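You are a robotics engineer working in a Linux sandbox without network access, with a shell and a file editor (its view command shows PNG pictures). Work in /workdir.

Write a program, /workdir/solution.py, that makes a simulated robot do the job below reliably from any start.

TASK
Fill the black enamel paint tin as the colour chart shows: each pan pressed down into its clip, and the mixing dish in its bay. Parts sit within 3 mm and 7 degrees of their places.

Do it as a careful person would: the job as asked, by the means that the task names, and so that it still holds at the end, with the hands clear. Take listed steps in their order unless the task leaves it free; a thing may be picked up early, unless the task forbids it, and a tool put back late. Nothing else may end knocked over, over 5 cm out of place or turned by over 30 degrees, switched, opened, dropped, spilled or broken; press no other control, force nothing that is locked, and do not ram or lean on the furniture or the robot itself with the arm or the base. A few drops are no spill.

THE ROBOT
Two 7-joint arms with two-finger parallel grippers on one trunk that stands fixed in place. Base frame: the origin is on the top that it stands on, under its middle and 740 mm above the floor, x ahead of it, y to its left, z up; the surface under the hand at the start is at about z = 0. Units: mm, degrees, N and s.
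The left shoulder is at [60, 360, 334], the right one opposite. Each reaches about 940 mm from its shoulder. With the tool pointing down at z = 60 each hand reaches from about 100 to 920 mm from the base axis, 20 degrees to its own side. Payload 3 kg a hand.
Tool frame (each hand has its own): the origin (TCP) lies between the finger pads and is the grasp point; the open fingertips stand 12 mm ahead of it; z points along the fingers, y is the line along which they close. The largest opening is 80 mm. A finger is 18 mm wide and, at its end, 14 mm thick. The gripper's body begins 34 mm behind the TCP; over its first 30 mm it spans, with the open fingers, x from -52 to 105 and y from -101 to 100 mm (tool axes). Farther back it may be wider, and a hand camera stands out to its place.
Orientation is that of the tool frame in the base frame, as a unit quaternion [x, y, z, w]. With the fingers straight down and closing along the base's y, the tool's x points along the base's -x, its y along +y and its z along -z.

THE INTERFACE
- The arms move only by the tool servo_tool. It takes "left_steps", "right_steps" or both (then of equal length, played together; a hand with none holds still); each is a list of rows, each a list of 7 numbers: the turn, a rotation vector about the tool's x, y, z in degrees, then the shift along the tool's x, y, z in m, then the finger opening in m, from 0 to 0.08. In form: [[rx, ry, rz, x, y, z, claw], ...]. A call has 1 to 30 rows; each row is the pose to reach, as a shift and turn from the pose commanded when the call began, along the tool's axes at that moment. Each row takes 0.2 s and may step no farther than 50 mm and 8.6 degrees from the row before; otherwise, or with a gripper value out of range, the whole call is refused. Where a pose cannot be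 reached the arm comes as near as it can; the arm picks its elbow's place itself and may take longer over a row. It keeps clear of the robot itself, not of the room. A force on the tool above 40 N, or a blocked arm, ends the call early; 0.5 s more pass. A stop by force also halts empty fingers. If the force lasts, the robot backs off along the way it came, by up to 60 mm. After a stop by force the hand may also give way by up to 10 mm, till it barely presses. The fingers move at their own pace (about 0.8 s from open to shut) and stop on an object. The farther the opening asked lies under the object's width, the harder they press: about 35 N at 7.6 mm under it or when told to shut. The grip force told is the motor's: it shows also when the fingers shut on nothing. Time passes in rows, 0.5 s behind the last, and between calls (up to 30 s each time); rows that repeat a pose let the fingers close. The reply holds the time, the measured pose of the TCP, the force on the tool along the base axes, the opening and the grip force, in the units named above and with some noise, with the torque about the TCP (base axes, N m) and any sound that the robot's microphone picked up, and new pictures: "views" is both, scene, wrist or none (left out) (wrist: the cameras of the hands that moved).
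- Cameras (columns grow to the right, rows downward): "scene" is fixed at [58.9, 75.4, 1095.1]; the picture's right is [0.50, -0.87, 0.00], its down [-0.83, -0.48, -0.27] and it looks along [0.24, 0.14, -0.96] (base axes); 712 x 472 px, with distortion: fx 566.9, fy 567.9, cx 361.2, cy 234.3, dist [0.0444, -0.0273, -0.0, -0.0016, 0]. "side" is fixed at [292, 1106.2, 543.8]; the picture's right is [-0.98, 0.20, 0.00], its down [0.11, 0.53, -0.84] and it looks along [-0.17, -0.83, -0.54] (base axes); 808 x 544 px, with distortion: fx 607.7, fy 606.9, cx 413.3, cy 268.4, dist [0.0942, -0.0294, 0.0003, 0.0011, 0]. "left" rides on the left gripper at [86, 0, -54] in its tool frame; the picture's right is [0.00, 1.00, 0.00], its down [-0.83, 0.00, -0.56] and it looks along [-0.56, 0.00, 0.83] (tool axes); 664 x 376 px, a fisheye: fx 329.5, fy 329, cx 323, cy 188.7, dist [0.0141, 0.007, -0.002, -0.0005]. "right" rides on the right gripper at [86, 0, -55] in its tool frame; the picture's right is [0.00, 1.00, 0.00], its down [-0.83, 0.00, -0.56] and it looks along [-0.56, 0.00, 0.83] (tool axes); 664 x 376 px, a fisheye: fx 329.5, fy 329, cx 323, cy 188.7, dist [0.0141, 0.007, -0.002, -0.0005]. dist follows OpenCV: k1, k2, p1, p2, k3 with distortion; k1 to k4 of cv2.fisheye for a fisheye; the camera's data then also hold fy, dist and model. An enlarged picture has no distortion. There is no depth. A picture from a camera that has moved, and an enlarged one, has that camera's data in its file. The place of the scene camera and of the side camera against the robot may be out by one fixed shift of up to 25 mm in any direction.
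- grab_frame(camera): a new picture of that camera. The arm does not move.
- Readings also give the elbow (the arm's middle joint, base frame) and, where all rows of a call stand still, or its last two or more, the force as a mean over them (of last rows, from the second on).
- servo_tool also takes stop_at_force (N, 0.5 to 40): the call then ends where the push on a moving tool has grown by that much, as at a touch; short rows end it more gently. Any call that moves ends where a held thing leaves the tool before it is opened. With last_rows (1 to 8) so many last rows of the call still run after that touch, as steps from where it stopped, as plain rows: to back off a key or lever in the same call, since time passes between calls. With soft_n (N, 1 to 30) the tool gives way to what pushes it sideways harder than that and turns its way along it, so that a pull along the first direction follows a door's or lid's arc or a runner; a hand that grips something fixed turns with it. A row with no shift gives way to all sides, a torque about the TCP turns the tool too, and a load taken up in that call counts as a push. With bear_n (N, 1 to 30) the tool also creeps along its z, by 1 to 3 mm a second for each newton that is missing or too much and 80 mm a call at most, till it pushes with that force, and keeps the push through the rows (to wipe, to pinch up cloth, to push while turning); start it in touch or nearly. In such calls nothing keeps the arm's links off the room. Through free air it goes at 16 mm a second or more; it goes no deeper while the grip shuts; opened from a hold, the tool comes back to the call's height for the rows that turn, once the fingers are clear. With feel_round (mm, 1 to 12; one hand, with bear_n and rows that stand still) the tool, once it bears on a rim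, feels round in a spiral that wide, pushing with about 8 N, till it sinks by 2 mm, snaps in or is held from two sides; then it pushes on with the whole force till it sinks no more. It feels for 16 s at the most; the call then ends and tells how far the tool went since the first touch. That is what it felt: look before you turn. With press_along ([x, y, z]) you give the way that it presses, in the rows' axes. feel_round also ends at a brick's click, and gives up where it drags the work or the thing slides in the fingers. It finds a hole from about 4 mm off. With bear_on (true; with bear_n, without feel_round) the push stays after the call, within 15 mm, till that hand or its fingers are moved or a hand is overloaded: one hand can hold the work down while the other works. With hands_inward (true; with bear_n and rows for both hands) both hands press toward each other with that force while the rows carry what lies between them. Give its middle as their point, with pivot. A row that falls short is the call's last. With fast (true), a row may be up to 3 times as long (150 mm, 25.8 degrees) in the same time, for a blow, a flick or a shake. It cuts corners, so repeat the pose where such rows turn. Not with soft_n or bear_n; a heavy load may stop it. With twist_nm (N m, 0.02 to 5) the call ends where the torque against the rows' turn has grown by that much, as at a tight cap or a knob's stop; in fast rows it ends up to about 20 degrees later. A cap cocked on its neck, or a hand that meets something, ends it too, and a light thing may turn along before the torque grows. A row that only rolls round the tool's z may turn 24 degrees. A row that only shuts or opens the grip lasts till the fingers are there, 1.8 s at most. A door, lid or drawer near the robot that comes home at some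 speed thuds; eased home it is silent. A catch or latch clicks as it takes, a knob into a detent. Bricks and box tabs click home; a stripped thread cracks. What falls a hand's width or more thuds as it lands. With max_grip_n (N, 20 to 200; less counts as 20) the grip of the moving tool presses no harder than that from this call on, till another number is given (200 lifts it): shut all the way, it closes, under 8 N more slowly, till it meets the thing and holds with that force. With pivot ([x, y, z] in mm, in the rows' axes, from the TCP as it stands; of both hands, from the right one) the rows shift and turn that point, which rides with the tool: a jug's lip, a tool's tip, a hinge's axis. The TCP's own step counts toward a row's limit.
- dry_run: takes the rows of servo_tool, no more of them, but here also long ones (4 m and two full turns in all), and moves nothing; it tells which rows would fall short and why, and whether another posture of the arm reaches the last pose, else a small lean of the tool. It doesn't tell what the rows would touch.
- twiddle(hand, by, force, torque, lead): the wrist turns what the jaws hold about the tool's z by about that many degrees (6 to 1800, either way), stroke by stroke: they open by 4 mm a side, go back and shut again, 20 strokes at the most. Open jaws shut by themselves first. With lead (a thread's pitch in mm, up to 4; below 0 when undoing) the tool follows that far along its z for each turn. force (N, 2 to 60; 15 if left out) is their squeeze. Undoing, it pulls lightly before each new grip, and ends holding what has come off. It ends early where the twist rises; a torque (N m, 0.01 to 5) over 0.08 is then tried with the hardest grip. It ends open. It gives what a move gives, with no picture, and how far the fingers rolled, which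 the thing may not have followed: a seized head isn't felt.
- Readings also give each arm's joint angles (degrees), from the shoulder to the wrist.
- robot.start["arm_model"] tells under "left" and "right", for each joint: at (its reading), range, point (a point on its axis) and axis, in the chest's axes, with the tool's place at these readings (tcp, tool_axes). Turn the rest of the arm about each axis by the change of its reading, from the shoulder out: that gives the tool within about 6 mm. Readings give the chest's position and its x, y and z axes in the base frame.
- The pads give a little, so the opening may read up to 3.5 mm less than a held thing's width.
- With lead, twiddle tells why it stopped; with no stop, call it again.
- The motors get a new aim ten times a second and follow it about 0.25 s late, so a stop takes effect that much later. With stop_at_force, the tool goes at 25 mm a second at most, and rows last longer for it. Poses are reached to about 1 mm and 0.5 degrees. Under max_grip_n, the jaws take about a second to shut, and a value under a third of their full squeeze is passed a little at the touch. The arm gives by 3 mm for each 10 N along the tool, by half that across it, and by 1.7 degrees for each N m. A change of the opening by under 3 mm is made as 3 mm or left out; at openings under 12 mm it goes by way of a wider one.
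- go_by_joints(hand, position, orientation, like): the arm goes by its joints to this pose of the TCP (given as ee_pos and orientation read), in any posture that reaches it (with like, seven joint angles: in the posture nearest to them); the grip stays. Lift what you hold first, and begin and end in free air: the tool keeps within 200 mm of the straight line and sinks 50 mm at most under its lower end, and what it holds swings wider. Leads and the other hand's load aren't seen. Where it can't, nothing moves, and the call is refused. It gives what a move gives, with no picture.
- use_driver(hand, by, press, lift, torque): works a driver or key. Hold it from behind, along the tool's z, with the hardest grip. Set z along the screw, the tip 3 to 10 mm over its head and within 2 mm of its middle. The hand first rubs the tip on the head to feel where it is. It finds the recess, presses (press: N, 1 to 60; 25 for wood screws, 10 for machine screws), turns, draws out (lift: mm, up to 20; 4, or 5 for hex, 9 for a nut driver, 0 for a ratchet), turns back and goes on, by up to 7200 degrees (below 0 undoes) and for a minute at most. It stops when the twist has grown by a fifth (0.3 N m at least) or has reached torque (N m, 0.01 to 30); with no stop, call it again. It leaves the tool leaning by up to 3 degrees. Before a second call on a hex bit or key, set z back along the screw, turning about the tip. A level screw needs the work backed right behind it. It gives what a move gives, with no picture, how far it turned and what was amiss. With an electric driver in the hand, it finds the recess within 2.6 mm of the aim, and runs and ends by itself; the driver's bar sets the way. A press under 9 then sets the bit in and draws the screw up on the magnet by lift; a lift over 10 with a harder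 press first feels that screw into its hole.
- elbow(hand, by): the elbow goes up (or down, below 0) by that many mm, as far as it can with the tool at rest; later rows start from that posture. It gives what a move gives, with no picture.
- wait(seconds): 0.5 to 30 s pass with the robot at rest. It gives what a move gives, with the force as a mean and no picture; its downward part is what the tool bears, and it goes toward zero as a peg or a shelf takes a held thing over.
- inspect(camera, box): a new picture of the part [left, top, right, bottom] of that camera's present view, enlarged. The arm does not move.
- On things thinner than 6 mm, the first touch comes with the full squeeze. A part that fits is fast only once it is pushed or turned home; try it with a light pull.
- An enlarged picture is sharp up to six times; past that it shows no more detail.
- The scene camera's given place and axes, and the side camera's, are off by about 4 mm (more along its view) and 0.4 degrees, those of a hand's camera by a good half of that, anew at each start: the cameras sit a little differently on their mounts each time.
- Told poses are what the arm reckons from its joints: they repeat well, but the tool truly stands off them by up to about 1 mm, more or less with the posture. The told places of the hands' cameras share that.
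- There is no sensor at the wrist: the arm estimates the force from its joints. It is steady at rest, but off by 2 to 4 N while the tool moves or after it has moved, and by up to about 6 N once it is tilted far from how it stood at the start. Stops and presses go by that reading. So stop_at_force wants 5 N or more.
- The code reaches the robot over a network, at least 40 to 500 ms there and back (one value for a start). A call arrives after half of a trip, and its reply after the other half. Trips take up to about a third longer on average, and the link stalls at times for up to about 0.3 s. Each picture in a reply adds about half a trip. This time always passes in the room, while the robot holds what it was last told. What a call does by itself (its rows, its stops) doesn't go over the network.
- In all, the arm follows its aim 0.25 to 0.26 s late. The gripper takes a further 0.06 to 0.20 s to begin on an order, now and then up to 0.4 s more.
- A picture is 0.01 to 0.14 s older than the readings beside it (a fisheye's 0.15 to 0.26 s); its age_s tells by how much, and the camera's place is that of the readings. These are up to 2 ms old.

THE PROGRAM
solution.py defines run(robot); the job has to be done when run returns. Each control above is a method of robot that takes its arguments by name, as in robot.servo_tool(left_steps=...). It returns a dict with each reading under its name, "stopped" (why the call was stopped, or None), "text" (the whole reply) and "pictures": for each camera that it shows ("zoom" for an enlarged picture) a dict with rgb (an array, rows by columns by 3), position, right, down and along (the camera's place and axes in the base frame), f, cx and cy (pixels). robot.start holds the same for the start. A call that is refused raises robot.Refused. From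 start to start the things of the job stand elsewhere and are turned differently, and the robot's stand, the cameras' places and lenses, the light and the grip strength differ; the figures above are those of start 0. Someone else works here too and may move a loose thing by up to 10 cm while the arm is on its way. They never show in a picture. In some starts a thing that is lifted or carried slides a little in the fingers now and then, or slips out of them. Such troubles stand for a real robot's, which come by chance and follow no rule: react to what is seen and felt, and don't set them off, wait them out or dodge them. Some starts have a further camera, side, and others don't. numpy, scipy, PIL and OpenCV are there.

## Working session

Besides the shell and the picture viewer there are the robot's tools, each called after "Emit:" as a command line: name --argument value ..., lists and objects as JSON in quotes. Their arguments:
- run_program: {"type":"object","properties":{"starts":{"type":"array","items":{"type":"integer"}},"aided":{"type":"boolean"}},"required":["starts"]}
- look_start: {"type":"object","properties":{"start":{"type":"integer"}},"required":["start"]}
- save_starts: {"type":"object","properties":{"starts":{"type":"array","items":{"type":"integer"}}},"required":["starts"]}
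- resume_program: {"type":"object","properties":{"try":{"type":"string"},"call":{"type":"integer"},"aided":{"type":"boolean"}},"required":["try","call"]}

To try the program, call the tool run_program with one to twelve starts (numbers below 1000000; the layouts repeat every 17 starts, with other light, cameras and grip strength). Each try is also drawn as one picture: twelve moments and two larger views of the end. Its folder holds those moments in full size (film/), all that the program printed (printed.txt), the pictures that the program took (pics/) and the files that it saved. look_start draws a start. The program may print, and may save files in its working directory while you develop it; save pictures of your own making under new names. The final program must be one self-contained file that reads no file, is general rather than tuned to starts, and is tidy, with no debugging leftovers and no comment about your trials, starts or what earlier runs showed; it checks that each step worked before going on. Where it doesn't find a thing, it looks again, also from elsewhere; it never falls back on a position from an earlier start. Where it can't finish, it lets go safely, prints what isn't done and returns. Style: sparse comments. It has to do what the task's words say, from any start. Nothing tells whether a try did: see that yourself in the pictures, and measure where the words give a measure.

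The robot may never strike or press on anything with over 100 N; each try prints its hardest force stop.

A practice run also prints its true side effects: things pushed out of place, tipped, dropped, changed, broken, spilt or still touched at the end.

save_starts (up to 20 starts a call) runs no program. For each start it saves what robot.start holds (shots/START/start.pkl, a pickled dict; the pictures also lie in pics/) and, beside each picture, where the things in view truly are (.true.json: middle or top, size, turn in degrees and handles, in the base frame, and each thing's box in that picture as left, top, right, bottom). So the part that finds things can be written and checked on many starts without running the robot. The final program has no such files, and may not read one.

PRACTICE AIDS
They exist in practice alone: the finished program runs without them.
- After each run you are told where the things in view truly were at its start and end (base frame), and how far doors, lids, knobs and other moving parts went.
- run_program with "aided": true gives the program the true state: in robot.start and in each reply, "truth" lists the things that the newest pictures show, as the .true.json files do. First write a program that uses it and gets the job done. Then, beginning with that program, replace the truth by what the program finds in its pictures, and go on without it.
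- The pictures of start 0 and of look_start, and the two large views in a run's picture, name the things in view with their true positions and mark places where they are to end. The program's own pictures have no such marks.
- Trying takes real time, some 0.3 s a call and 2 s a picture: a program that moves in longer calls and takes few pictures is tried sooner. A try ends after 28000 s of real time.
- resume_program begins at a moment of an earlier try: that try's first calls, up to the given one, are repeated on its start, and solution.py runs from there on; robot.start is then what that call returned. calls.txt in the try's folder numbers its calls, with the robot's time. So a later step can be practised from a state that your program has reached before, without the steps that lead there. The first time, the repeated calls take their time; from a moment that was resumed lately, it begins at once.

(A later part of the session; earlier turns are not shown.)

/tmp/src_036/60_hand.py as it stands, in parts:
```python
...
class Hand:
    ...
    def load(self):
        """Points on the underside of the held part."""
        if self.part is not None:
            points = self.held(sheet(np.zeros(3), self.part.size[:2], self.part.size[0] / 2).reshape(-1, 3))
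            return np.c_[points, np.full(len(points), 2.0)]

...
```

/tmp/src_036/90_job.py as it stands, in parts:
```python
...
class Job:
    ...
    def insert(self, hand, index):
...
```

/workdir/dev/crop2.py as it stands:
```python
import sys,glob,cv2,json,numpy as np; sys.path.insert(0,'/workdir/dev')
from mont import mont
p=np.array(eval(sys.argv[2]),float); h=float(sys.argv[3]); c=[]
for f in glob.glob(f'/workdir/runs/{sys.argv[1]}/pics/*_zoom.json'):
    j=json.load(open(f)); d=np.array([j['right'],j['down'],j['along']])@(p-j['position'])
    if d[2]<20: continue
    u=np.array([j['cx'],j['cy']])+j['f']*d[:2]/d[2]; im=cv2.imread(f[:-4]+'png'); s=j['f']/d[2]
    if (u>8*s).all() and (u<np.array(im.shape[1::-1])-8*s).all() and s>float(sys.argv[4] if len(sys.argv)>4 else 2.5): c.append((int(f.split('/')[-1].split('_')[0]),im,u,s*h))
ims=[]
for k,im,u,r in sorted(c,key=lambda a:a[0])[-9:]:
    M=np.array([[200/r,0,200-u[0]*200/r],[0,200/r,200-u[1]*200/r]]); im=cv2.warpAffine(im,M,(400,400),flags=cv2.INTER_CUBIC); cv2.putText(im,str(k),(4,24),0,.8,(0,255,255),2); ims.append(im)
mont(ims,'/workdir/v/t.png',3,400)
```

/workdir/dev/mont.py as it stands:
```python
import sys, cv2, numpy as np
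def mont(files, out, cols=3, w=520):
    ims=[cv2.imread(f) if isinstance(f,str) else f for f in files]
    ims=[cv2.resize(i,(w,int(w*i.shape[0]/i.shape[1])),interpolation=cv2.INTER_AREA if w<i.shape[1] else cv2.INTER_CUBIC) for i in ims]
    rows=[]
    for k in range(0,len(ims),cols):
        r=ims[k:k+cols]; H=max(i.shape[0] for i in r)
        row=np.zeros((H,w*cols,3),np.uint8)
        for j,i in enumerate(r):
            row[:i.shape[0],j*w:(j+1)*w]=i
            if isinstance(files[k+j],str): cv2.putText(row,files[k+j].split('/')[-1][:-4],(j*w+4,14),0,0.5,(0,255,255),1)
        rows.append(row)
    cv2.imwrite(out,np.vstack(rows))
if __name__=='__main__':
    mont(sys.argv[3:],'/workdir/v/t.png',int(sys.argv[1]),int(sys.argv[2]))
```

Emit:
run_program --starts '[345679,199,215,235,240,258,272,294,310,331,350,373]'

```text
start 345679: the program ran to its end; ended at 828 s after 599 calls; force stops 0; side effects: none; picture: runs/036_start345679/film.png
truly, at the start (base frame, mm): black enamel paint tin middle [310.0, 163.0, 11.0], turned -87.0 degrees; lemon watercolour pan middle [239.0, 487.0, 12.0], turned 144.0 degrees; orange watercolour pan middle [325.0, 447.0, 6.0], turned -82.0 degrees; scarlet watercolour pan middle [324.0, -33.0, 12.0], turned 146.0 degrees; rose watercolour pan middle [387.0, 419.0, 6.0], turned 94.0 degrees; violet watercolour pan middle [338.0, -261.0, 6.0], turned -116.0 degrees; cobalt watercolour pan middle [260.0, -268.0, 6.0], turned 32.0 degrees; sky watercolour pan middle [538.0, -36.0, 6.0], turned -130.0 degrees; teal watercolour pan middle [359.0, 569.0, 6.0], turned -137.0 degrees; lime watercolour pan middle [177.0, 396.0, 12.0], turned -26.0 degrees; forest watercolour pan middle [232.0, -128.0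, 12.0], turned 17.0 degrees; ochre watercolour pan middle [236.0, 435.0, 12.0], turned -61.0 degrees; sienna watercolour pan middle [335.0, 403.0, 6.0], turned 79.0 degrees; maroon watercolour pan middle [122.0, 54.0, 6.0], turned -56.0 degrees; grey watercolour pan middle [196.0, 240.0, 6.0], turned -109.0 degrees; black watercolour pan middle [158.0, -205.0, 6.0], turned -12.0 degrees
truly, at the end (base frame, mm): black enamel paint tin middle [311.0, 163.0, 11.0], turned -87.0 degrees; lemon watercolour pan middle [331.0, 273.0, 14.0], turned 93.0 degrees; orange watercolour pan middle [332.0, 249.0, 14.0], turned 93.0 degrees; scarlet watercolour pan middle [333.0, 228.0, 14.0], turned 93.0 degrees; rose watercolour pan middle [334.0, 204.0, 14.0], turned -87.0 degrees; violet watercolour pan middle [335.0, 182.0, 14.0], turned -87.0 degrees; cobalt watercolour pan middle [336.0, 160.0, 14.0], turned -87.0 degrees; sky watercolour pan middle [337.0, 138.0, 14.0], turned -87.0 degrees; teal watercolour pan middle [338.0, 115.0, 14.0], turned -87.0 degrees; lime watercolour pan middle [281.0, 270.0, 14.0], turned -87.0 degrees; forest watercolour pan middle [282.0, 248.0, 14.0], turned 93.0 degrees; ochre watercolour pan middle [283.0, 226.0, 14.0], turned -87.0 degrees; sienna watercolour pan middle [284.0, 203.0, 14.0], turned 93.0 degrees; maroon watercolour pan middle [285.0, 181.0, 14.0], turned -87.0 degrees; grey watercolour pan middle [286.0, 158.0, 14.0], turned -87.0 degrees; black watercolour pan middle [287.0, 136.0, 14.0], turned -87.0 degrees
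A step failed (the hand did not get to the part); looking again.
A step failed (the part is not where it was); looking again.
A step failed (there is no room for the fingers); looking again.
The tin is filled as the chart shows.

start 199: the program ran to its end; ended at 1002 s after 592 calls; force stops 1, the hardest at 40 N; side effects: none; picture: runs/036_start199/film.png
truly, at the start (base frame, mm): black enamel paint tin middle [279.0, 264.0, 11.0], turned -84.0 degrees; lemon watercolour pan middle [171.0, 358.0, 6.0], turned -160.0 degrees; orange watercolour pan middle [225.0, 457.0, 12.0], turned -15.0 degrees; scarlet watercolour pan middle [76.0, -63.0, 6.0], turned 154.0 degrees; rose watercolour pan middle [78.0, 637.0, 6.0], turned 52.0 degrees; violet watercolour pan middle [482.0, 70.0, 6.0], turned 24.0 degrees; cobalt watercolour pan middle [346.0, -173.0, 6.0], turned -91.0 degrees; sky watercolour pan middle [197.0, -164.0, 6.0], turned -10.0 degrees; teal watercolour pan middle [389.0, 556.0, 6.0], turned -2.0 degrees; lime watercolour pan middle [238.0, 556.0, 12.0], turned -35.0 degrees; forest watercolour pan middle [36.0, 231.0, 6.0], turned 82.0 degrees; ochre watercolour pan middle [321.0, 464.0, 12.0], turned -13.0 degrees; sienna watercolour pan middle [293.0, 691.0, 6.0], turned 100.0 degrees; maroon watercolour pan middle [526.0, 87.0, 6.0], turned 178.0 degrees; grey watercolour pan middle [374.0, 628.0, 6.0], turned 171.0 degrees; black watercolour pan middle [275.0, -199.0, 6.0], turned -78.0 degrees
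truly, at the end (base frame, mm): black enamel paint tin middle [279.0, 265.0, 11.0], turned -83.0 degrees; lemon watercolour pan middle [291.0, 376.0, 14.0], turned 97.0 degrees; orange watercolour pan middle [294.0, 353.0, 14.0], turned -83.0 degrees; scarlet watercolour pan middle [297.0, 330.0, 14.0], turned 97.0 degrees; rose watercolour pan middle [299.0, 309.0, 14.0], turned -83.0 degrees; violet watercolour pan middle [302.0, 286.0, 14.0], turned 97.0 degrees; cobalt watercolour pan middle [304.0, 264.0, 14.0], turned 97.0 degrees; sky watercolour pan middle [307.0, 242.0, 14.0], turned 97.0 degrees; teal watercolour pan middle [309.0, 219.0, 14.0], turned -83.0 degrees; lime watercolour pan middle [242.0, 370.0, 14.0], turned -83.0 degrees; forest watercolour pan middle [244.0, 348.0, 14.0], turned -83.0 degrees; ochre watercolour pan middle [247.0, 325.0, 14.0], turned -83.0 degrees; sienna watercolour pan middle [249.0, 302.0, 14.0], turned -83.0 degrees; maroon watercolour pan middle [252.0, 280.0, 14.0], turned 97.0 degrees; grey watercolour pan middle [254.0, 258.0, 14.0], turned 97.0 degrees; black watercolour pan middle [257.0, 235.0, 14.0], turned -83.0 degrees
The tin is filled as the chart shows.

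start 215: the program ran to its end; ended at 987 s after 591 calls; force stops 0; side effects: none; picture: runs/036_start215/film.png
truly, at the start (base frame, mm): black enamel paint tin middle [295.0, 62.0, 11.0], turned -92.0 degrees; lemon watercolour pan middle [139.0, 433.0, 6.0], turned -9.0 degrees; orange watercolour pan middle [466.0, 318.0, 6.0], turned -41.0 degrees; scarlet watercolour pan middle [344.0, -287.0, 12.0], turned -18.0 degrees; rose watercolour pan middle [387.0, 304.0, 6.0], turned 131.0 degrees; violet watercolour pan middle [442.0, -172.0, 6.0], turned 31.0 degrees; cobalt watercolour pan middle [249.0, -221.0, 12.0], turned 28.0 degrees; sky watercolour pan middle [300.0, -367.0, 6.0], turned 139.0 degrees; teal watercolour pan middle [247.0, 323.0, 12.0], turned -13.0 degrees; lime watercolour pan middle [269.0, 477.0, 6.0], turned 129.0 degrees; forest watercolour pan middle [181.0, 110.0, 6.0], turned 122.0 degrees; ochre watercolour pan middle [279.0, 248.0, 12.0], turned -94.0 degrees; sienna watercolour pan middle [78.0, 141.0, 6.0], turned 118.0 degrees; maroon watercolour pan middle [453.0, -107.0, 6.0], turned 78.0 degrees; grey watercolour pan middle [391.0, 249.0, 6.0], turned 150.0 degrees; black watercolour pan middle [225.0, -406.0, 6.0], turned -5.0 degrees
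truly, at the end (base frame, mm): black enamel paint tin middle [295.0, 62.0, 11.0], turned -92.0 degrees; lemon watercolour pan middle [323.0, 170.0, 14.0], turned -92.0 degrees; orange watercolour pan middle [323.0, 147.0, 14.0], turned -92.0 degrees; scarlet watercolour pan middle [322.0, 124.0, 14.0], turned -92.0 degrees; rose watercolour pan middle [321.0, 102.0, 14.0], turned 88.0 degrees; violet watercolour pan middle [320.0, 80.0, 14.0], turned 88.0 degrees; cobalt watercolour pan middle [320.0, 57.0, 14.0], turned 88.0 degrees; sky watercolour pan middle [319.0, 35.0, 14.0], turned 88.0 degrees; teal watercolour pan middle [318.0, 13.0, 14.0], turned -92.0 degrees; lime watercolour pan middle [273.0, 172.0, 14.0], turned 88.0 degrees; forest watercolour pan middle [273.0, 149.0, 14.0], turned 88.0 degrees; ochre watercolour pan middle [272.0, 126.0, 14.0], turned -92.0 degrees; sienna watercolour pan middle [271.0, 104.0, 14.0], turned 88.0 degrees; maroon watercolour pan middle [270.0, 82.0, 14.0], turned 88.0 degrees; grey watercolour pan middle [269.0, 59.0, 14.0], turned 88.0 degrees; black watercolour pan middle [269.0, 36.0, 14.0], turned -92.0 degrees
A step failed (there is no way to get there); looking again.
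The tin is filled as the chart shows.

start 235: the program ran to its end; ended at 1096 s after 615 calls; force stops 0; side effects: none; picture: runs/036_start235/film.png
truly, at the start (base frame, mm): black enamel paint tin middle [292.0, 357.0, 11.0], turned -78.0 degrees; lemon watercolour pan middle [164.0, 286.0, 6.0], turned 176.0 degrees; orange watercolour pan middle [393.0, 590.0, 6.0], turned -109.0 degrees; scarlet watercolour pan middle [444.0, 129.0, 6.0], turned 0.0 degrees; rose watercolour pan middle [394.0, 541.0, 6.0], turned -81.0 degrees; violet watercolour pan middle [574.0, 79.0, 6.0], turned -54.0 degrees; cobalt watercolour pan middle [277.0, -37.0, 6.0], turned -8.0 degrees; sky watercolour pan middle [326.0, 31.0, 12.0], turned -112.0 degrees; teal watercolour pan middle [353.0, 762.0, 6.0], turned 18.0 degrees; lime watercolour pan middle [130.0, 544.0, 6.0], turned -82.0 degrees; forest watercolour pan middle [336.0, 177.0, 12.0], turned 75.0 degrees; ochre watercolour pan middle [431.0, 647.0, 6.0], turned 140.0 degrees; sienna watercolour pan middle [322.0, 632.0, 12.0], turned -164.0 degrees; maroon watercolour pan middle [246.0, 163.0, 12.0], turned -101.0 degrees; grey watercolour pan middle [22.0, 696.0, 6.0], turned -84.0 degrees; black watercolour pan middle [401.0, -50.0, 6.0], turned -123.0 degrees
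truly, at the end (base frame, mm): black enamel paint tin middle [292.0, 358.0, 11.0], turned -78.0 degrees; lemon watercolour pan middle [293.0, 470.0, 14.0], turned 102.0 degrees; orange watercolour pan middle [298.0, 448.0, 14.0], turned 102.0 degrees; scarlet watercolour pan middle [303.0, 426.0, 14.0], turned -78.0 degrees; rose watercolour pan middle [308.0, 404.0, 14.0], turned -78.0 degrees; violet watercolour pan middle [313.0, 382.0, 14.0], turned -78.0 degrees; cobalt watercolour pan middle [318.0, 360.0, 14.0], turned 102.0 degrees; sky watercolour pan middle [322.0, 338.0, 14.0], turned -78.0 degrees; teal watercolour pan middle [327.0, 316.0, 14.0], turned 102.0 degrees; lime watercolour pan middle [244.0, 459.0, 14.0], turned -78.0 degrees; forest watercolour pan middle [249.0, 437.0, 14.0], turned -78.0 degrees; ochre watercolour pan middle [254.0, 414.0, 14.0], turned -78.0 degrees; sienna watercolour pan middle [259.0, 393.0, 14.0], turned -78.0 degrees; maroon watercolour pan middle [264.0, 371.0, 14.0], turned 102.0 degrees; grey watercolour pan middle [269.0, 349.0, 14.0], turned 102.0 degrees; black watercolour pan middle [273.0, 327.0, 14.0], turned -78.0 degrees
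A step failed (there is no way to get there); looking again.
A step failed (the part is not where it was); looking again.
The tin is filled as the chart shows.

start 240: the program ran to its end; ended at 936 s after 605 calls; force stops 2, the hardest at 40 N; side effects: none; picture: runs/036_start240/film.png
truly, at the start (base frame, mm): black enamel paint tin middle [273.0, 160.0, 11.0], turned -89.0 degrees; lemon watercolour pan middle [401.0, 548.0, 6.0], turned 1.0 degrees; orange watercolour pan middle [76.0, 468.0, 6.0], turned -76.0 degrees; scarlet watercolour pan middle [263.0, -131.0, 12.0], turned 26.0 degrees; rose watercolour pan middle [236.0, 499.0, 12.0], turned -103.0 degrees; violet watercolour pan middle [84.0, 104.0, 6.0], turned -73.0 degrees; cobalt watercolour pan middle [288.0, -55.0, 12.0], turned 151.0 degrees; sky watercolour pan middle [246.0, -23.0, 12.0], turned -95.0 degrees; teal watercolour pan middle [158.0, 102.0, 6.0], turned 9.0 degrees; lime watercolour pan middle [408.0, 342.0, 6.0], turned -137.0 degrees; forest watercolour pan middle [79.0, 36.0, 6.0], turned 87.0 degrees; ochre watercolour pan middle [113.0, 237.0, 6.0], turned -6.0 degrees; sienna watercolour pan middle [408.0, 400.0, 6.0], turned -10.0 degrees; maroon watercolour pan middle [180.0, -224.0, 6.0], turned -166.0 degrees; grey watercolour pan middle [305.0, 568.0, 6.0], turned -79.0 degrees; black watercolour pan middle [85.0, -49.0, 6.0], turned -37.0 degrees
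truly, at the end (base frame, mm): black enamel paint tin middle [274.0, 160.0, 11.0], turned -89.0 degrees; lemon watercolour pan middle [297.0, 268.0, 14.0], turned -89.0 degrees; orange watercolour pan middle [297.0, 247.0, 14.0], turned -89.0 degrees; scarlet watercolour pan middle [298.0, 224.0, 14.0], turned 91.0 degrees; rose watercolour pan middle [298.0, 201.0, 14.0], turned 91.0 degrees; violet watercolour pan middle [298.0, 179.0, 14.0], turned -89.0 degrees; cobalt watercolour pan middle [299.0, 156.0, 14.0], turned 91.0 degrees; sky watercolour pan middle [299.0, 133.0, 14.0], turned -89.0 degrees; teal watercolour pan middle [300.0, 112.0, 14.0], turned -89.0 degrees; lime watercolour pan middle [247.0, 268.0, 14.0], turned -89.0 degrees; forest watercolour pan middle [247.0, 246.0, 14.0], turned 91.0 degrees; ochre watercolour pan middle [247.0, 223.0, 14.0], turned 91.0 degrees; sienna watercolour pan middle [248.0, 200.0, 14.0], turned -89.0 degrees; maroon watercolour pan middle [248.0, 178.0, 14.0], turned 91.0 degrees; grey watercolour pan middle [249.0, 155.0, 14.0], turned -89.0 degrees; black watercolour pan middle [249.0, 132.0, 14.0], turned -89.0 degrees
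The tin is filled as the chart shows.

start 258: the program ran to its end; ended at 939 s after 613 calls; force stops 0; side effects: none; picture: runs/036_start258/film.png
truly, at the start (base frame, mm): black enamel paint tin middle [314.0, 67.0, 11.0], turned -168.0 degrees; lemon watercolour pan middle [449.0, 229.0, 6.0], turned -123.0 degrees; orange watercolour pan middle [441.0, 460.0, 6.0], turned -3.0 degrees; scarlet watercolour pan middle [315.0, -328.0, 6.0], turned -34.0 degrees; rose watercolour pan middle [513.0, 351.0, 6.0], turned -62.0 degrees; violet watercolour pan middle [440.0, -179.0, 6.0], turned 8.0 degrees; cobalt watercolour pan middle [404.0, -318.0, 6.0], turned -113.0 degrees; sky watercolour pan middle [296.0, -238.0, 12.0], turned -29.0 degrees; teal watercolour pan middle [251.0, 334.0, 12.0], turned 70.0 degrees; lime watercolour pan middle [164.0, 442.0, 6.0], turned -43.0 degrees; forest watercolour pan middle [293.0, -161.0, 12.0], turned -167.0 degrees; ochre watercolour pan middle [265.0, 489.0, 6.0], turned 80.0 degrees; sienna watercolour pan middle [351.0, 348.0, 12.0], turned -10.0 degrees; maroon watercolour pan middle [108.0, -103.0, 6.0], turned -152.0 degrees; grey watercolour pan middle [189.0, 387.0, 6.0], turned 140.0 degrees; black watercolour pan middle [169.0, -69.0, 6.0], turned 42.0 degrees
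truly, at the end (base frame, mm): black enamel paint tin middle [314.0, 67.0, 11.0], turned -168.0 degrees; lemon watercolour pan middle [425.0, 65.0, 14.0], turned 12.0 degrees; orange watercolour pan middle [403.0, 61.0, 14.0], turned 12.0 degrees; scarlet watercolour pan middle [381.0, 56.0, 14.0], turned -168.0 degrees; rose watercolour pan middle [360.0, 51.0, 14.0], turned -168.0 degrees; violet watercolour pan middle [337.0, 46.0, 14.0], turned -168.0 degrees; cobalt watercolour pan middle [316.0, 42.0, 14.0], turned -168.0 degrees; sky watercolour pan middle [294.0, 37.0, 14.0], turned 12.0 degrees; teal watercolour pan middle [272.0, 32.0, 14.0], turned 12.0 degrees; lime watercolour pan middle [415.0, 115.0, 14.0], turned -168.0 degrees; forest watercolour pan middle [393.0, 110.0, 14.0], turned -168.0 degrees; ochre watercolour pan middle [371.0, 105.0, 14.0], turned 12.0 degrees; sienna watercolour pan middle [349.0, 100.0, 14.0], turned 12.0 degrees; maroon watercolour pan middle [327.0, 95.0, 14.0], turned -168.0 degrees; grey watercolour pan middle [305.0, 91.0, 14.0], turned -168.0 degrees; black watercolour pan middle [283.0, 86.0, 14.0], turned -168.0 degrees
A step failed (the part is not where it was); looking again.
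The tin is filled as the chart shows.

start 272: the program ran to its end; ended at 840 s after 571 calls; force stops 1, the hardest at 40 N; side effects: none; picture: runs/036_start272/film.png
truly, at the start (base frame, mm): black enamel paint tin middle [301.0, 264.0, 11.0], turned -97.0 degrees; lemon watercolour pan middle [371.0, 437.0, 6.0], turned -129.0 degrees; orange watercolour pan middle [387.0, 541.0, 6.0], turned 117.0 degrees; scarlet watercolour pan middle [348.0, 63.0, 12.0], turned -91.0 degrees; rose watercolour pan middle [382.0, 592.0, 6.0], turned -86.0 degrees; violet watercolour pan middle [226.0, -80.0, 12.0], turned -26.0 degrees; cobalt watercolour pan middle [174.0, -173.0, 6.0], turned -64.0 degrees; sky watercolour pan middle [448.0, 95.0, 6.0], turned -129.0 degrees; teal watercolour pan middle [108.0, 605.0, 6.0], turned -154.0 degrees; lime watercolour pan middle [236.0, 562.0, 12.0], turned -33.0 degrees; forest watercolour pan middle [537.0, -60.0, 6.0], turned -81.0 degrees; ochre watercolour pan middle [258.0, 679.0, 6.0], turned 36.0 degrees; sienna watercolour pan middle [422.0, 441.0, 6.0], turned -78.0 degrees; maroon watercolour pan middle [83.0, -21.0, 6.0], turned -144.0 degrees; grey watercolour pan middle [229.0, 507.0, 12.0], turned -160.0 degrees; black watercolour pan middle [270.0, -196.0, 6.0], turned -174.0 degrees
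truly, at the end (base frame, mm): black enamel paint tin middle [302.0, 264.0, 11.0], turned -97.0 degrees; lemon watercolour pan middle [341.0, 369.0, 14.0], turned -97.0 degrees; orange watercolour pan middle [338.0, 347.0, 14.0], turned 83.0 degrees; scarlet watercolour pan middle [335.0, 324.0, 14.0], turned -97.0 degrees; rose watercolour pan middle [332.0, 301.0, 14.0], turned 83.0 degrees; violet watercolour pan middle [329.0, 280.0, 14.0], turned 83.0 degrees; cobalt watercolour pan middle [326.0, 257.0, 14.0], turned -97.0 degrees; sky watercolour pan middle [323.0, 235.0, 14.0], turned -97.0 degrees; teal watercolour pan middle [320.0, 212.0, 14.0], turned 83.0 degrees; lime watercolour pan middle [291.0, 375.0, 14.0], turned 83.0 degrees; forest watercolour pan middle [288.0, 353.0, 14.0], turned -97.0 degrees; ochre watercolour pan middle [285.0, 331.0, 14.0], turned 83.0 degrees; sienna watercolour pan middle [282.0, 308.0, 14.0], turned 83.0 degrees; maroon watercolour pan middle [279.0, 286.0, 14.0], turned 83.0 degrees; grey watercolour pan middle [276.0, 264.0, 14.0], turned 83.0 degrees; black watercolour pan middle [273.0, 241.0, 14.0], turned 83.0 degrees
The tin is filled as the chart shows.

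start 294: the program ran to its end; ended at 1088 s after 660 calls; force stops 1, the hardest at 40 N; side effects: none; picture: runs/036_start294/film.png
truly, at the start (base frame, mm): black enamel paint tin middle [307.0, 157.0, 11.0], turned -85.0 degrees; lemon watercolour pan middle [460.0, 550.0, 6.0], turned 39.0 degrees; orange watercolour pan middle [169.0, 29.0, 6.0], turned 165.0 degrees; scarlet watercolour pan middle [25.0, -151.0, 6.0], turned -169.0 degrees; rose watercolour pan middle [404.0, 591.0, 6.0], turned 164.0 degrees; violet watercolour pan middle [297.0, -129.0, 12.0], turned 177.0 degrees; cobalt watercolour pan middle [288.0, -29.0, 12.0], turned 144.0 degrees; sky watercolour pan middle [221.0, -271.0, 6.0], turned -91.0 degrees; teal watercolour pan middle [180.0, 543.0, 6.0], turned -143.0 degrees; lime watercolour pan middle [435.0, 368.0, 6.0], turned 114.0 degrees; forest watercolour pan middle [467.0, -22.0, 6.0], turned 158.0 degrees; ochre watercolour pan middle [447.0, 425.0, 6.0], turned 40.0 degrees; sienna watercolour pan middle [329.0, 353.0, 12.0], turned 160.0 degrees; maroon watercolour pan middle [475.0, -232.0, 6.0], turned -44.0 degrees; grey watercolour pan middle [185.0, 314.0, 6.0], turned 167.0 degrees; black watercolour pan middle [177.0, -226.0, 6.0], turned -78.0 degrees
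truly, at the end (base frame, mm): black enamel paint tin middle [307.0, 158.0, 11.0], turned -85.0 degrees; lemon watercolour pan middle [323.0, 268.0, 14.0], turned -85.0 degrees; orange watercolour pan middle [325.0, 245.0, 14.0], turned 95.0 degrees; scarlet watercolour pan middle [327.0, 223.0, 14.0], turned 95.0 degrees; rose watercolour pan middle [329.0, 201.0, 14.0], turned -85.0 degrees; violet watercolour pan middle [331.0, 178.0, 14.0], turned 95.0 degrees; cobalt watercolour pan middle [333.0, 155.0, 14.0], turned 95.0 degrees; sky watercolour pan middle [335.0, 133.0, 14.0], turned 95.0 degrees; teal watercolour pan middle [337.0, 111.0, 14.0], turned 95.0 degrees; lime watercolour pan middle [273.0, 264.0, 14.0], turned 95.0 degrees; forest watercolour pan middle [275.0, 242.0, 14.0], turned -85.0 degrees; ochre watercolour pan middle [277.0, 218.0, 14.0], turned -85.0 degrees; sienna watercolour pan middle [279.0, 196.0, 14.0], turned 95.0 degrees; maroon watercolour pan middle [281.0, 174.0, 14.0], turned 95.0 degrees; grey watercolour pan middle [282.0, 154.0, 16.0], turned 95.0 degrees; black watercolour pan middle [285.0, 129.0, 14.0], turned -85.0 degrees
A step failed (there is no room for the fingers); looking again.
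A step failed (the left arm was stopped: stopped (left hand): the held thing left the tool; the commanded pose is now the measured one); looking again.
A step failed (the part is not where it was); looking again.
A step failed (the left arm was stopped: stopped (left hand): the held thing left the tool; the commanded pose is now the measured one); looking again.
A step failed (the part is not where it was); looking again.
The tin is filled as the chart shows.

start 310: the program ran to its end; ended at 923 s after 564 calls; force stops 0; side effects: none; picture: runs/036_start310/film.png
truly, at the start (base frame, mm): black enamel paint tin middle [362.0, 18.0, 11.0], turned 7.0 degrees; lemon watercolour pan middle [477.0, 325.0, 6.0], turned 1.0 degrees; orange watercolour pan middle [110.0, 222.0, 6.0], turned -52.0 degrees; scarlet watercolour pan middle [310.0, -278.0, 12.0], turned 83.0 degrees; rose watercolour pan middle [397.0, 467.0, 6.0], turned 24.0 degrees; violet watercolour pan middle [369.0, -392.0, 6.0], turned 174.0 degrees; cobalt watercolour pan middle [243.0, -180.0, 12.0], turned -93.0 degrees; sky watercolour pan middle [469.0, -130.0, 6.0], turned -107.0 degrees; teal watercolour pan middle [317.0, 238.0, 12.0], turned -179.0 degrees; lime watercolour pan middle [264.0, 344.0, 12.0], turned -45.0 degrees; forest watercolour pan middle [178.0, -153.0, 6.0], turned 6.0 degrees; ochre watercolour pan middle [423.0, 313.0, 6.0], turned -150.0 degrees; sienna watercolour pan middle [410.0, 387.0, 6.0], turned -40.0 degrees; maroon watercolour pan middle [319.0, -229.0, 12.0], turned 17.0 degrees; grey watercolour pan middle [250.0, 493.0, 6.0], turned 81.0 degrees; black watercolour pan middle [147.0, 145.0, 6.0], turned -111.0 degrees
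truly, at the end (base frame, mm): black enamel paint tin middle [363.0, 18.0, 11.0], turned 6.0 degrees; lemon watercolour pan middle [252.0, 30.0, 14.0], turned 6.0 degrees; orange watercolour pan middle [275.0, 33.0, 14.0], turned 6.0 degrees; scarlet watercolour pan middle [297.0, 35.0, 14.0], turned 6.0 degrees; rose watercolour pan middle [319.0, 38.0, 14.0], turned -174.0 degrees; violet watercolour pan middle [342.0, 41.0, 14.0], turned -174.0 degrees; cobalt watercolour pan middle [364.0, 43.0, 14.0], turned 6.0 degrees; sky watercolour pan middle [386.0, 46.0, 14.0], turned 6.0 degrees; teal watercolour pan middle [409.0, 48.0, 14.0], turned -174.0 degrees; lime watercolour pan middle [258.0, -19.0, 14.0], turned 6.0 degrees; forest watercolour pan middle [280.0, -17.0, 14.0], turned 6.0 degrees; ochre watercolour pan middle [303.0, -14.0, 14.0], turned -174.0 degrees; sienna watercolour pan middle [325.0, -12.0, 14.0], turned 6.0 degrees; maroon watercolour pan middle [347.0, -9.0, 14.0], turned 6.0 degrees; grey watercolour pan middle [370.0, -7.0, 14.0], turned -174.0 degrees; black watercolour pan middle [392.0, -4.0, 14.0], turned -174.0 degrees
A step failed (the part is not where it was); looking again.
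A step failed (there is no room for the fingers); looking again.
A step failed (there is no room for the fingers); looking again.
The tin is filled as the chart shows.

start 331: the program ran to its end; ended at 995 s after 621 calls; force stops 0; side effects: none; picture: runs/036_start331/film.png
truly, at the start (base frame, mm): black enamel paint tin middle [270.0, 160.0, 11.0], turned -90.0 degrees; lemon watercolour pan middle [307.0, 476.0, 12.0], turned 116.0 degrees; orange watercolour pan middle [406.0, 407.0, 6.0], turned -41.0 degrees; scarlet watercolour pan middle [273.0, -153.0, 12.0], turned 125.0 degrees; rose watercolour pan middle [180.0, 508.0, 6.0], turned -121.0 degrees; violet watercolour pan middle [428.0, -256.0, 6.0], turned -67.0 degrees; cobalt watercolour pan middle [168.0, -232.0, 6.0], turned 180.0 degrees; sky watercolour pan middle [116.0, 0.0, 6.0], turned 132.0 degrees; teal watercolour pan middle [378.0, 461.0, 6.0], turned -166.0 degrees; lime watercolour pan middle [380.0, 552.0, 6.0], turned 11.0 degrees; forest watercolour pan middle [375.0, -108.0, 12.0], turned -167.0 degrees; ochre watercolour pan middle [74.0, 212.0, 6.0], turned -126.0 degrees; sienna watercolour pan middle [254.0, 576.0, 6.0], turned 26.0 degrees; maroon watercolour pan middle [136.0, 88.0, 6.0], turned 179.0 degrees; grey watercolour pan middle [405.0, 332.0, 6.0], turned -144.0 degrees; black watercolour pan middle [306.0, -94.0, 12.0], turned -41.0 degrees
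truly, at the end (base frame, mm): black enamel paint tin middle [270.0, 160.0, 11.0], turned -90.0 degrees; lemon watercolour pan middle [295.0, 269.0, 14.0], turned 90.0 degrees; orange watercolour pan middle [295.0, 246.0, 14.0], turned 90.0 degrees; scarlet watercolour pan middle [295.0, 224.0, 14.0], turned 90.0 degrees; rose watercolour pan middle [295.0, 201.0, 14.0], turned 90.0 degrees; violet watercolour pan middle [295.0, 178.0, 14.0], turned -90.0 degrees; cobalt watercolour pan middle [295.0, 156.0, 14.0], turned 90.0 degrees; sky watercolour pan middle [295.0, 134.0, 14.0], turned 90.0 degrees; teal watercolour pan middle [295.0, 112.0, 14.0], turned 90.0 degrees; lime watercolour pan middle [245.0, 268.0, 14.0], turned -90.0 degrees; forest watercolour pan middle [245.0, 246.0, 14.0], turned 90.0 degrees; ochre watercolour pan middle [245.0, 223.0, 14.0], turned -90.0 degrees; sienna watercolour pan middle [245.0, 201.0, 14.0], turned 90.0 degrees; maroon watercolour pan middle [245.0, 179.0, 14.0], turned -90.0 degrees; grey watercolour pan middle [245.0, 157.0, 14.0], turned -90.0 degrees; black watercolour pan middle [245.0, 133.0, 14.0], turned -90.0 degrees
A step failed (the hand did not get to the part); looking again.
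A step failed (there is no room for the fingers); looking again.
The tin is filled as the chart shows.

start 350: the program ran to its end; ended at 935 s after 606 calls; force stops 0; side effects: none; picture: runs/036_start350/film.png
truly, at the start (base frame, mm): black enamel paint tin middle [296.0, 261.0, 11.0], turned -94.0 degrees; lemon watercolour pan middle [447.0, 469.0, 6.0], turned 104.0 degrees; orange watercolour pan middle [437.0, 591.0, 6.0], turned 45.0 degrees; scarlet watercolour pan middle [497.0, 94.0, 6.0], turned -66.0 degrees; rose watercolour pan middle [186.0, 605.0, 6.0], turned 114.0 degrees; violet watercolour pan middle [305.0, -187.0, 6.0], turned 157.0 degrees; cobalt watercolour pan middle [196.0, -145.0, 6.0], turned -36.0 degrees; sky watercolour pan middle [184.0, 205.0, 6.0], turned -21.0 degrees; teal watercolour pan middle [313.0, 550.0, 12.0], turned -118.0 degrees; lime watercolour pan middle [248.0, 570.0, 12.0], turned 8.0 degrees; forest watercolour pan middle [90.0, -41.0, 6.0], turned 35.0 degrees; ochre watercolour pan middle [294.0, 475.0, 12.0], turned 83.0 degrees; sienna watercolour pan middle [360.0, 571.0, 6.0], turned -1.0 degrees; maroon watercolour pan middle [462.0, -70.0, 6.0], turned 158.0 degrees; grey watercolour pan middle [284.0, 675.0, 6.0], turned 83.0 degrees; black watercolour pan middle [257.0, -127.0, 6.0], turned -159.0 degrees
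truly, at the end (base frame, mm): black enamel paint tin middle [297.0, 261.0, 11.0], turned -94.0 degrees; lemon watercolour pan middle [329.0, 367.0, 14.0], turned -94.0 degrees; orange watercolour pan middle [327.0, 345.0, 14.0], turned 86.0 degrees; scarlet watercolour pan middle [326.0, 322.0, 14.0], turned -94.0 degrees; rose watercolour pan middle [324.0, 300.0, 14.0], turned 86.0 degrees; violet watercolour pan middle [323.0, 278.0, 14.0], turned -94.0 degrees; cobalt watercolour pan middle [321.0, 255.0, 14.0], turned 86.0 degrees; sky watercolour pan middle [320.0, 233.0, 14.0], turned 86.0 degrees; teal watercolour pan middle [318.0, 211.0, 14.0], turned 86.0 degrees; lime watercolour pan middle [279.0, 371.0, 14.0], turned 86.0 degrees; forest watercolour pan middle [277.0, 349.0, 14.0], turned -94.0 degrees; ochre watercolour pan middle [276.0, 326.0, 14.0], turned 86.0 degrees; sienna watercolour pan middle [274.0, 304.0, 14.0], turned -94.0 degrees; maroon watercolour pan middle [273.0, 281.0, 14.0], turned -94.0 degrees; grey watercolour pan middle [271.0, 259.0, 14.0], turned 86.0 degrees; black watercolour pan middle [270.0, 237.0, 14.0], turned -94.0 degrees
A step failed (the part is not where it was); looking again.
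The tin is filled as the chart shows.

start 373: the program ran to its end; ended at 1027 s after 740 calls; force stops 0; side effects: none; picture: runs/036_start373/film.png
truly, at the start (base frame, mm): black enamel paint tin middle [361.0, 123.0, 11.0], turned -3.0 degrees; lemon watercolour pan middle [217.0, 337.0, 12.0], turned -116.0 degrees; orange watercolour pan middle [330.0, 586.0, 6.0], turned 25.0 degrees; scarlet watercolour pan middle [270.0, -178.0, 12.0], turned 7.0 degrees; rose watercolour pan middle [472.0, 387.0, 6.0], turned 9.0 degrees; violet watercolour pan middle [409.0, -261.0, 6.0], turned -46.0 degrees; cobalt watercolour pan middle [350.0, -299.0, 6.0], turned -147.0 degrees; sky watercolour pan middle [459.0, -36.0, 6.0], turned 71.0 degrees; teal watercolour pan middle [371.0, 357.0, 6.0], turned 101.0 degrees; lime watercolour pan middle [261.0, 384.0, 12.0], turned -121.0 degrees; forest watercolour pan middle [101.0, -194.0, 6.0], turned -144.0 degrees; ochre watercolour pan middle [396.0, 494.0, 6.0], turned 121.0 degrees; sienna watercolour pan middle [253.0, 545.0, 6.0], turned -105.0 degrees; maroon watercolour pan middle [103.0, 56.0, 6.0], turned -158.0 degrees; grey watercolour pan middle [229.0, 492.0, 6.0], turned 116.0 degrees; black watercolour pan middle [268.0, -104.0, 12.0], turned -3.0 degrees
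truly, at the end (base frame, mm): black enamel paint tin middle [361.0, 123.0, 11.0], turned -3.0 degrees; lemon watercolour pan middle [254.0, 154.0, 14.0], turned 177.0 degrees; orange watercolour pan middle [277.0, 153.0, 14.0], turned 177.0 degrees; scarlet watercolour pan middle [299.0, 151.0, 14.0], turned -3.0 degrees; rose watercolour pan middle [322.0, 150.0, 14.0], turned 177.0 degrees; violet watercolour pan middle [344.0, 149.0, 14.0], turned -3.0 degrees; cobalt watercolour pan middle [367.0, 148.0, 14.0], turned 177.0 degrees; sky watercolour pan middle [389.0, 147.0, 14.0], turned 177.0 degrees; teal watercolour pan middle [412.0, 146.0, 14.0], turned 177.0 degrees; lime watercolour pan middle [252.0, 104.0, 14.0], turned 177.0 degrees; forest watercolour pan middle [274.0, 103.0, 14.0], turned 177.0 degrees; ochre watercolour pan middle [296.0, 101.0, 14.0], turned 177.0 degrees; sienna watercolour pan middle [320.0, 100.0, 14.0], turned 177.0 degrees; maroon watercolour pan middle [342.0, 99.0, 14.0], turned 177.0 degrees; grey watercolour pan middle [364.0, 98.0, 14.0], turned 177.0 degrees; black watercolour pan middle [386.0, 97.0, 14.0], turned -3.0 degrees
A step failed (the left arm was stopped: stopped (left hand): the held thing left the tool; the commanded pose is now the measured one); looking again.
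A step failed (the fingers did not close on the part); looking again.
A step failed (the fingers did not close on the part); looking again.
The tin is filled as the chart shows.
```

```bash
cd /workdir && python3 dev/crop2.py 036_start294 "282,153,20" 40 1.5; tail -75 runs/036_start294/calls.txt | awk '{printf "%s:%s:%s ", $1,$2,substr($4,1,2)}'; echo; grep -v -E "s (servo_tool|go_by_joints|inspect|grab_frame|dry_run)$" runs/036_start294/calls.txt | head
```

```text
584:963.2:se 585:965.7:se 586:968.8:go 587:971.8:go 588:974.2:go 589:976.5:go 590:976.8:in 591:977.2:dr 592:979.0:se 593:981.4:se 594:982.6:se 595:982.8:in 596:984.6:se 597:985.9:se 598:989.7:go 599:993.1:go 600:994.2:go 601:994.5:dr 602:995.7:se 603:1000.5:se 604:1001.9:se 605:1003.4:se 606:1004.4:se 607:1005.8:se 608:1007.1:se 609:1011.0:go 610:1011.2:in 611:1011.7:dr 612:1013.5:se 613:1015.6:se 614:1016.8:se 615:1017.1:in 616:1018.8:se 617:1020.2:se 618:1022.3:go 619:1022.6:in 620:1023.0:in 621:1023.5:dr 622:1025.3:se 623:1029.7:se 624:1031.4:se 625:1032.8:se 626:1034.0:se 627:1035.2:se 628:1039.6:se 629:1041.0:se 630:1042.2:se 631:1043.6:se 632:1045.1:se 633:1047.9:go 634:1048.2:in 635:1048.7:dr 636:1050.4:se 637:1052.6:se 638:1053.8:se 639:1054.0:in 640:1055.8:se 641:1057.2:se 642:1059.9:go 643:1060.1:in 644:1060.6:dr 645:1062.4:se 646:1066.8:se 647:1068.1:se 648:1069.5:se 649:1070.9:se 650:1072.1:se 651:1076.4:se 652:1077.8:se 653:1079.0:se 654:1080.3:se 655:1082.5:go 656:1082.8:gr 657:1083.2:in 658:1087.9:go 
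```

View /workdir/v/t.png

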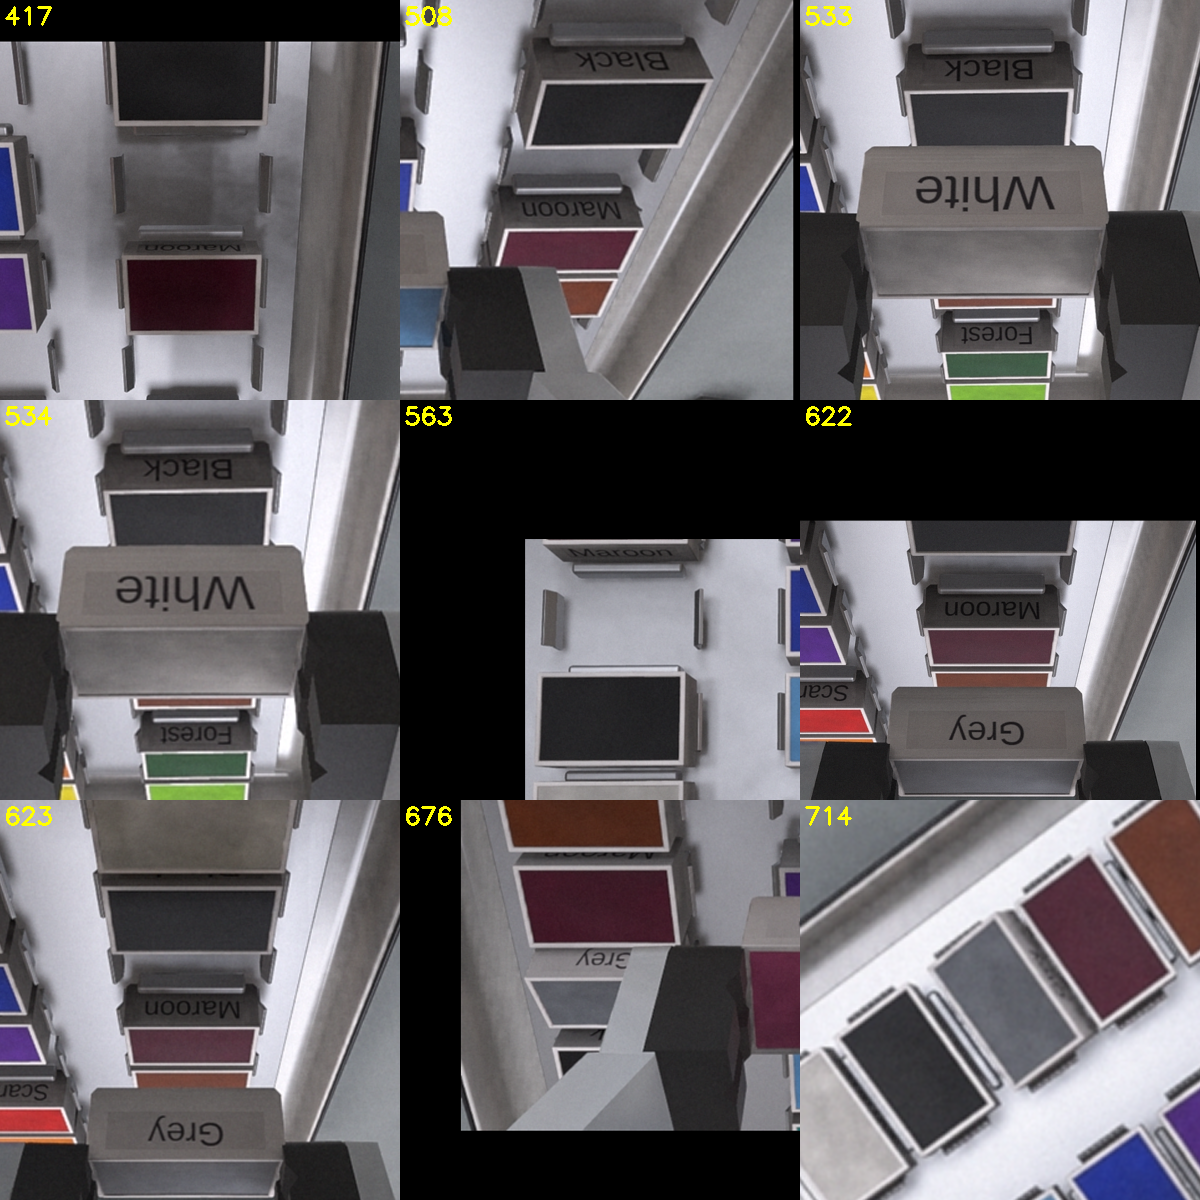

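```bash
cd /workdir && sed -n 555,586p runs/036_start294/calls.txt | awk '{printf "%s:%s:%s ", $1,$2,substr($4,1,2)}'; echo; ls runs/036_start294/pics | grep -E "^6[0-4][0-9].*png" | tr '\n' ' '; python3 - <<'E'
import sys,glob,json,cv2,numpy as np; sys.path.insert(0,'/workdir/dev')
from mont import mont
fs=[f for f in sorted(glob.glob('/workdir/runs/036_start294/pics/6*_zoom.png')) if 608<int(f.split('/')[-1][:3])<630]
for f in fs:
    j=json.load(open(f[:-3]+'json')); print(f[-12:],np.round(j['position'],1),np.round(j['along'],2),list(j)[:20] if f==fs[0] else '')
mont([cv2.imread(f) for f in fs],'/workdir/v/t.png',2,650)
E
```

```text
555:909.9:go 556:910.2:in 557:910.7:dr 558:913.4:se 559:915.8:se 560:917.6:se 561:917.9:in 562:919.6:se 563:921.0:se 564:923.2:go 565:925.4:go 566:927.7:go 567:929.6:go 568:929.9:in 569:930.4:in 570:930.8:dr 571:932.6:se 572:936.4:se 573:939.6:se 574:944.0:se 575:945.6:se 576:947.0:se 577:948.3:se 578:949.7:se 579:950.9:se 580:955.5:se 581:959.2:se 582:960.6:se 583:961.8:se 584:963.2:se 585:965.7:se 586:968.8:go 
610_zoom.png 615_zoom.png 622_zoom.png 623_zoom.png 645_zoom.png 610_zoom.png [293.1 290.3  84.1] [-0.79  0.18 -0.58] ['position', 'right', 'down', 'along', 'f', 'cx', 'cy', 'age_s']
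615_zoom.png [285.5 291.6  43.9] [-0.79  0.18 -0.58] 
622_zoom.png [293.2  40.6  91.5] [-0.07  0.81 -0.59] 
623_zoom.png [293.3  40.8  91.6] [-0.07  0.81 -0.59] 
```

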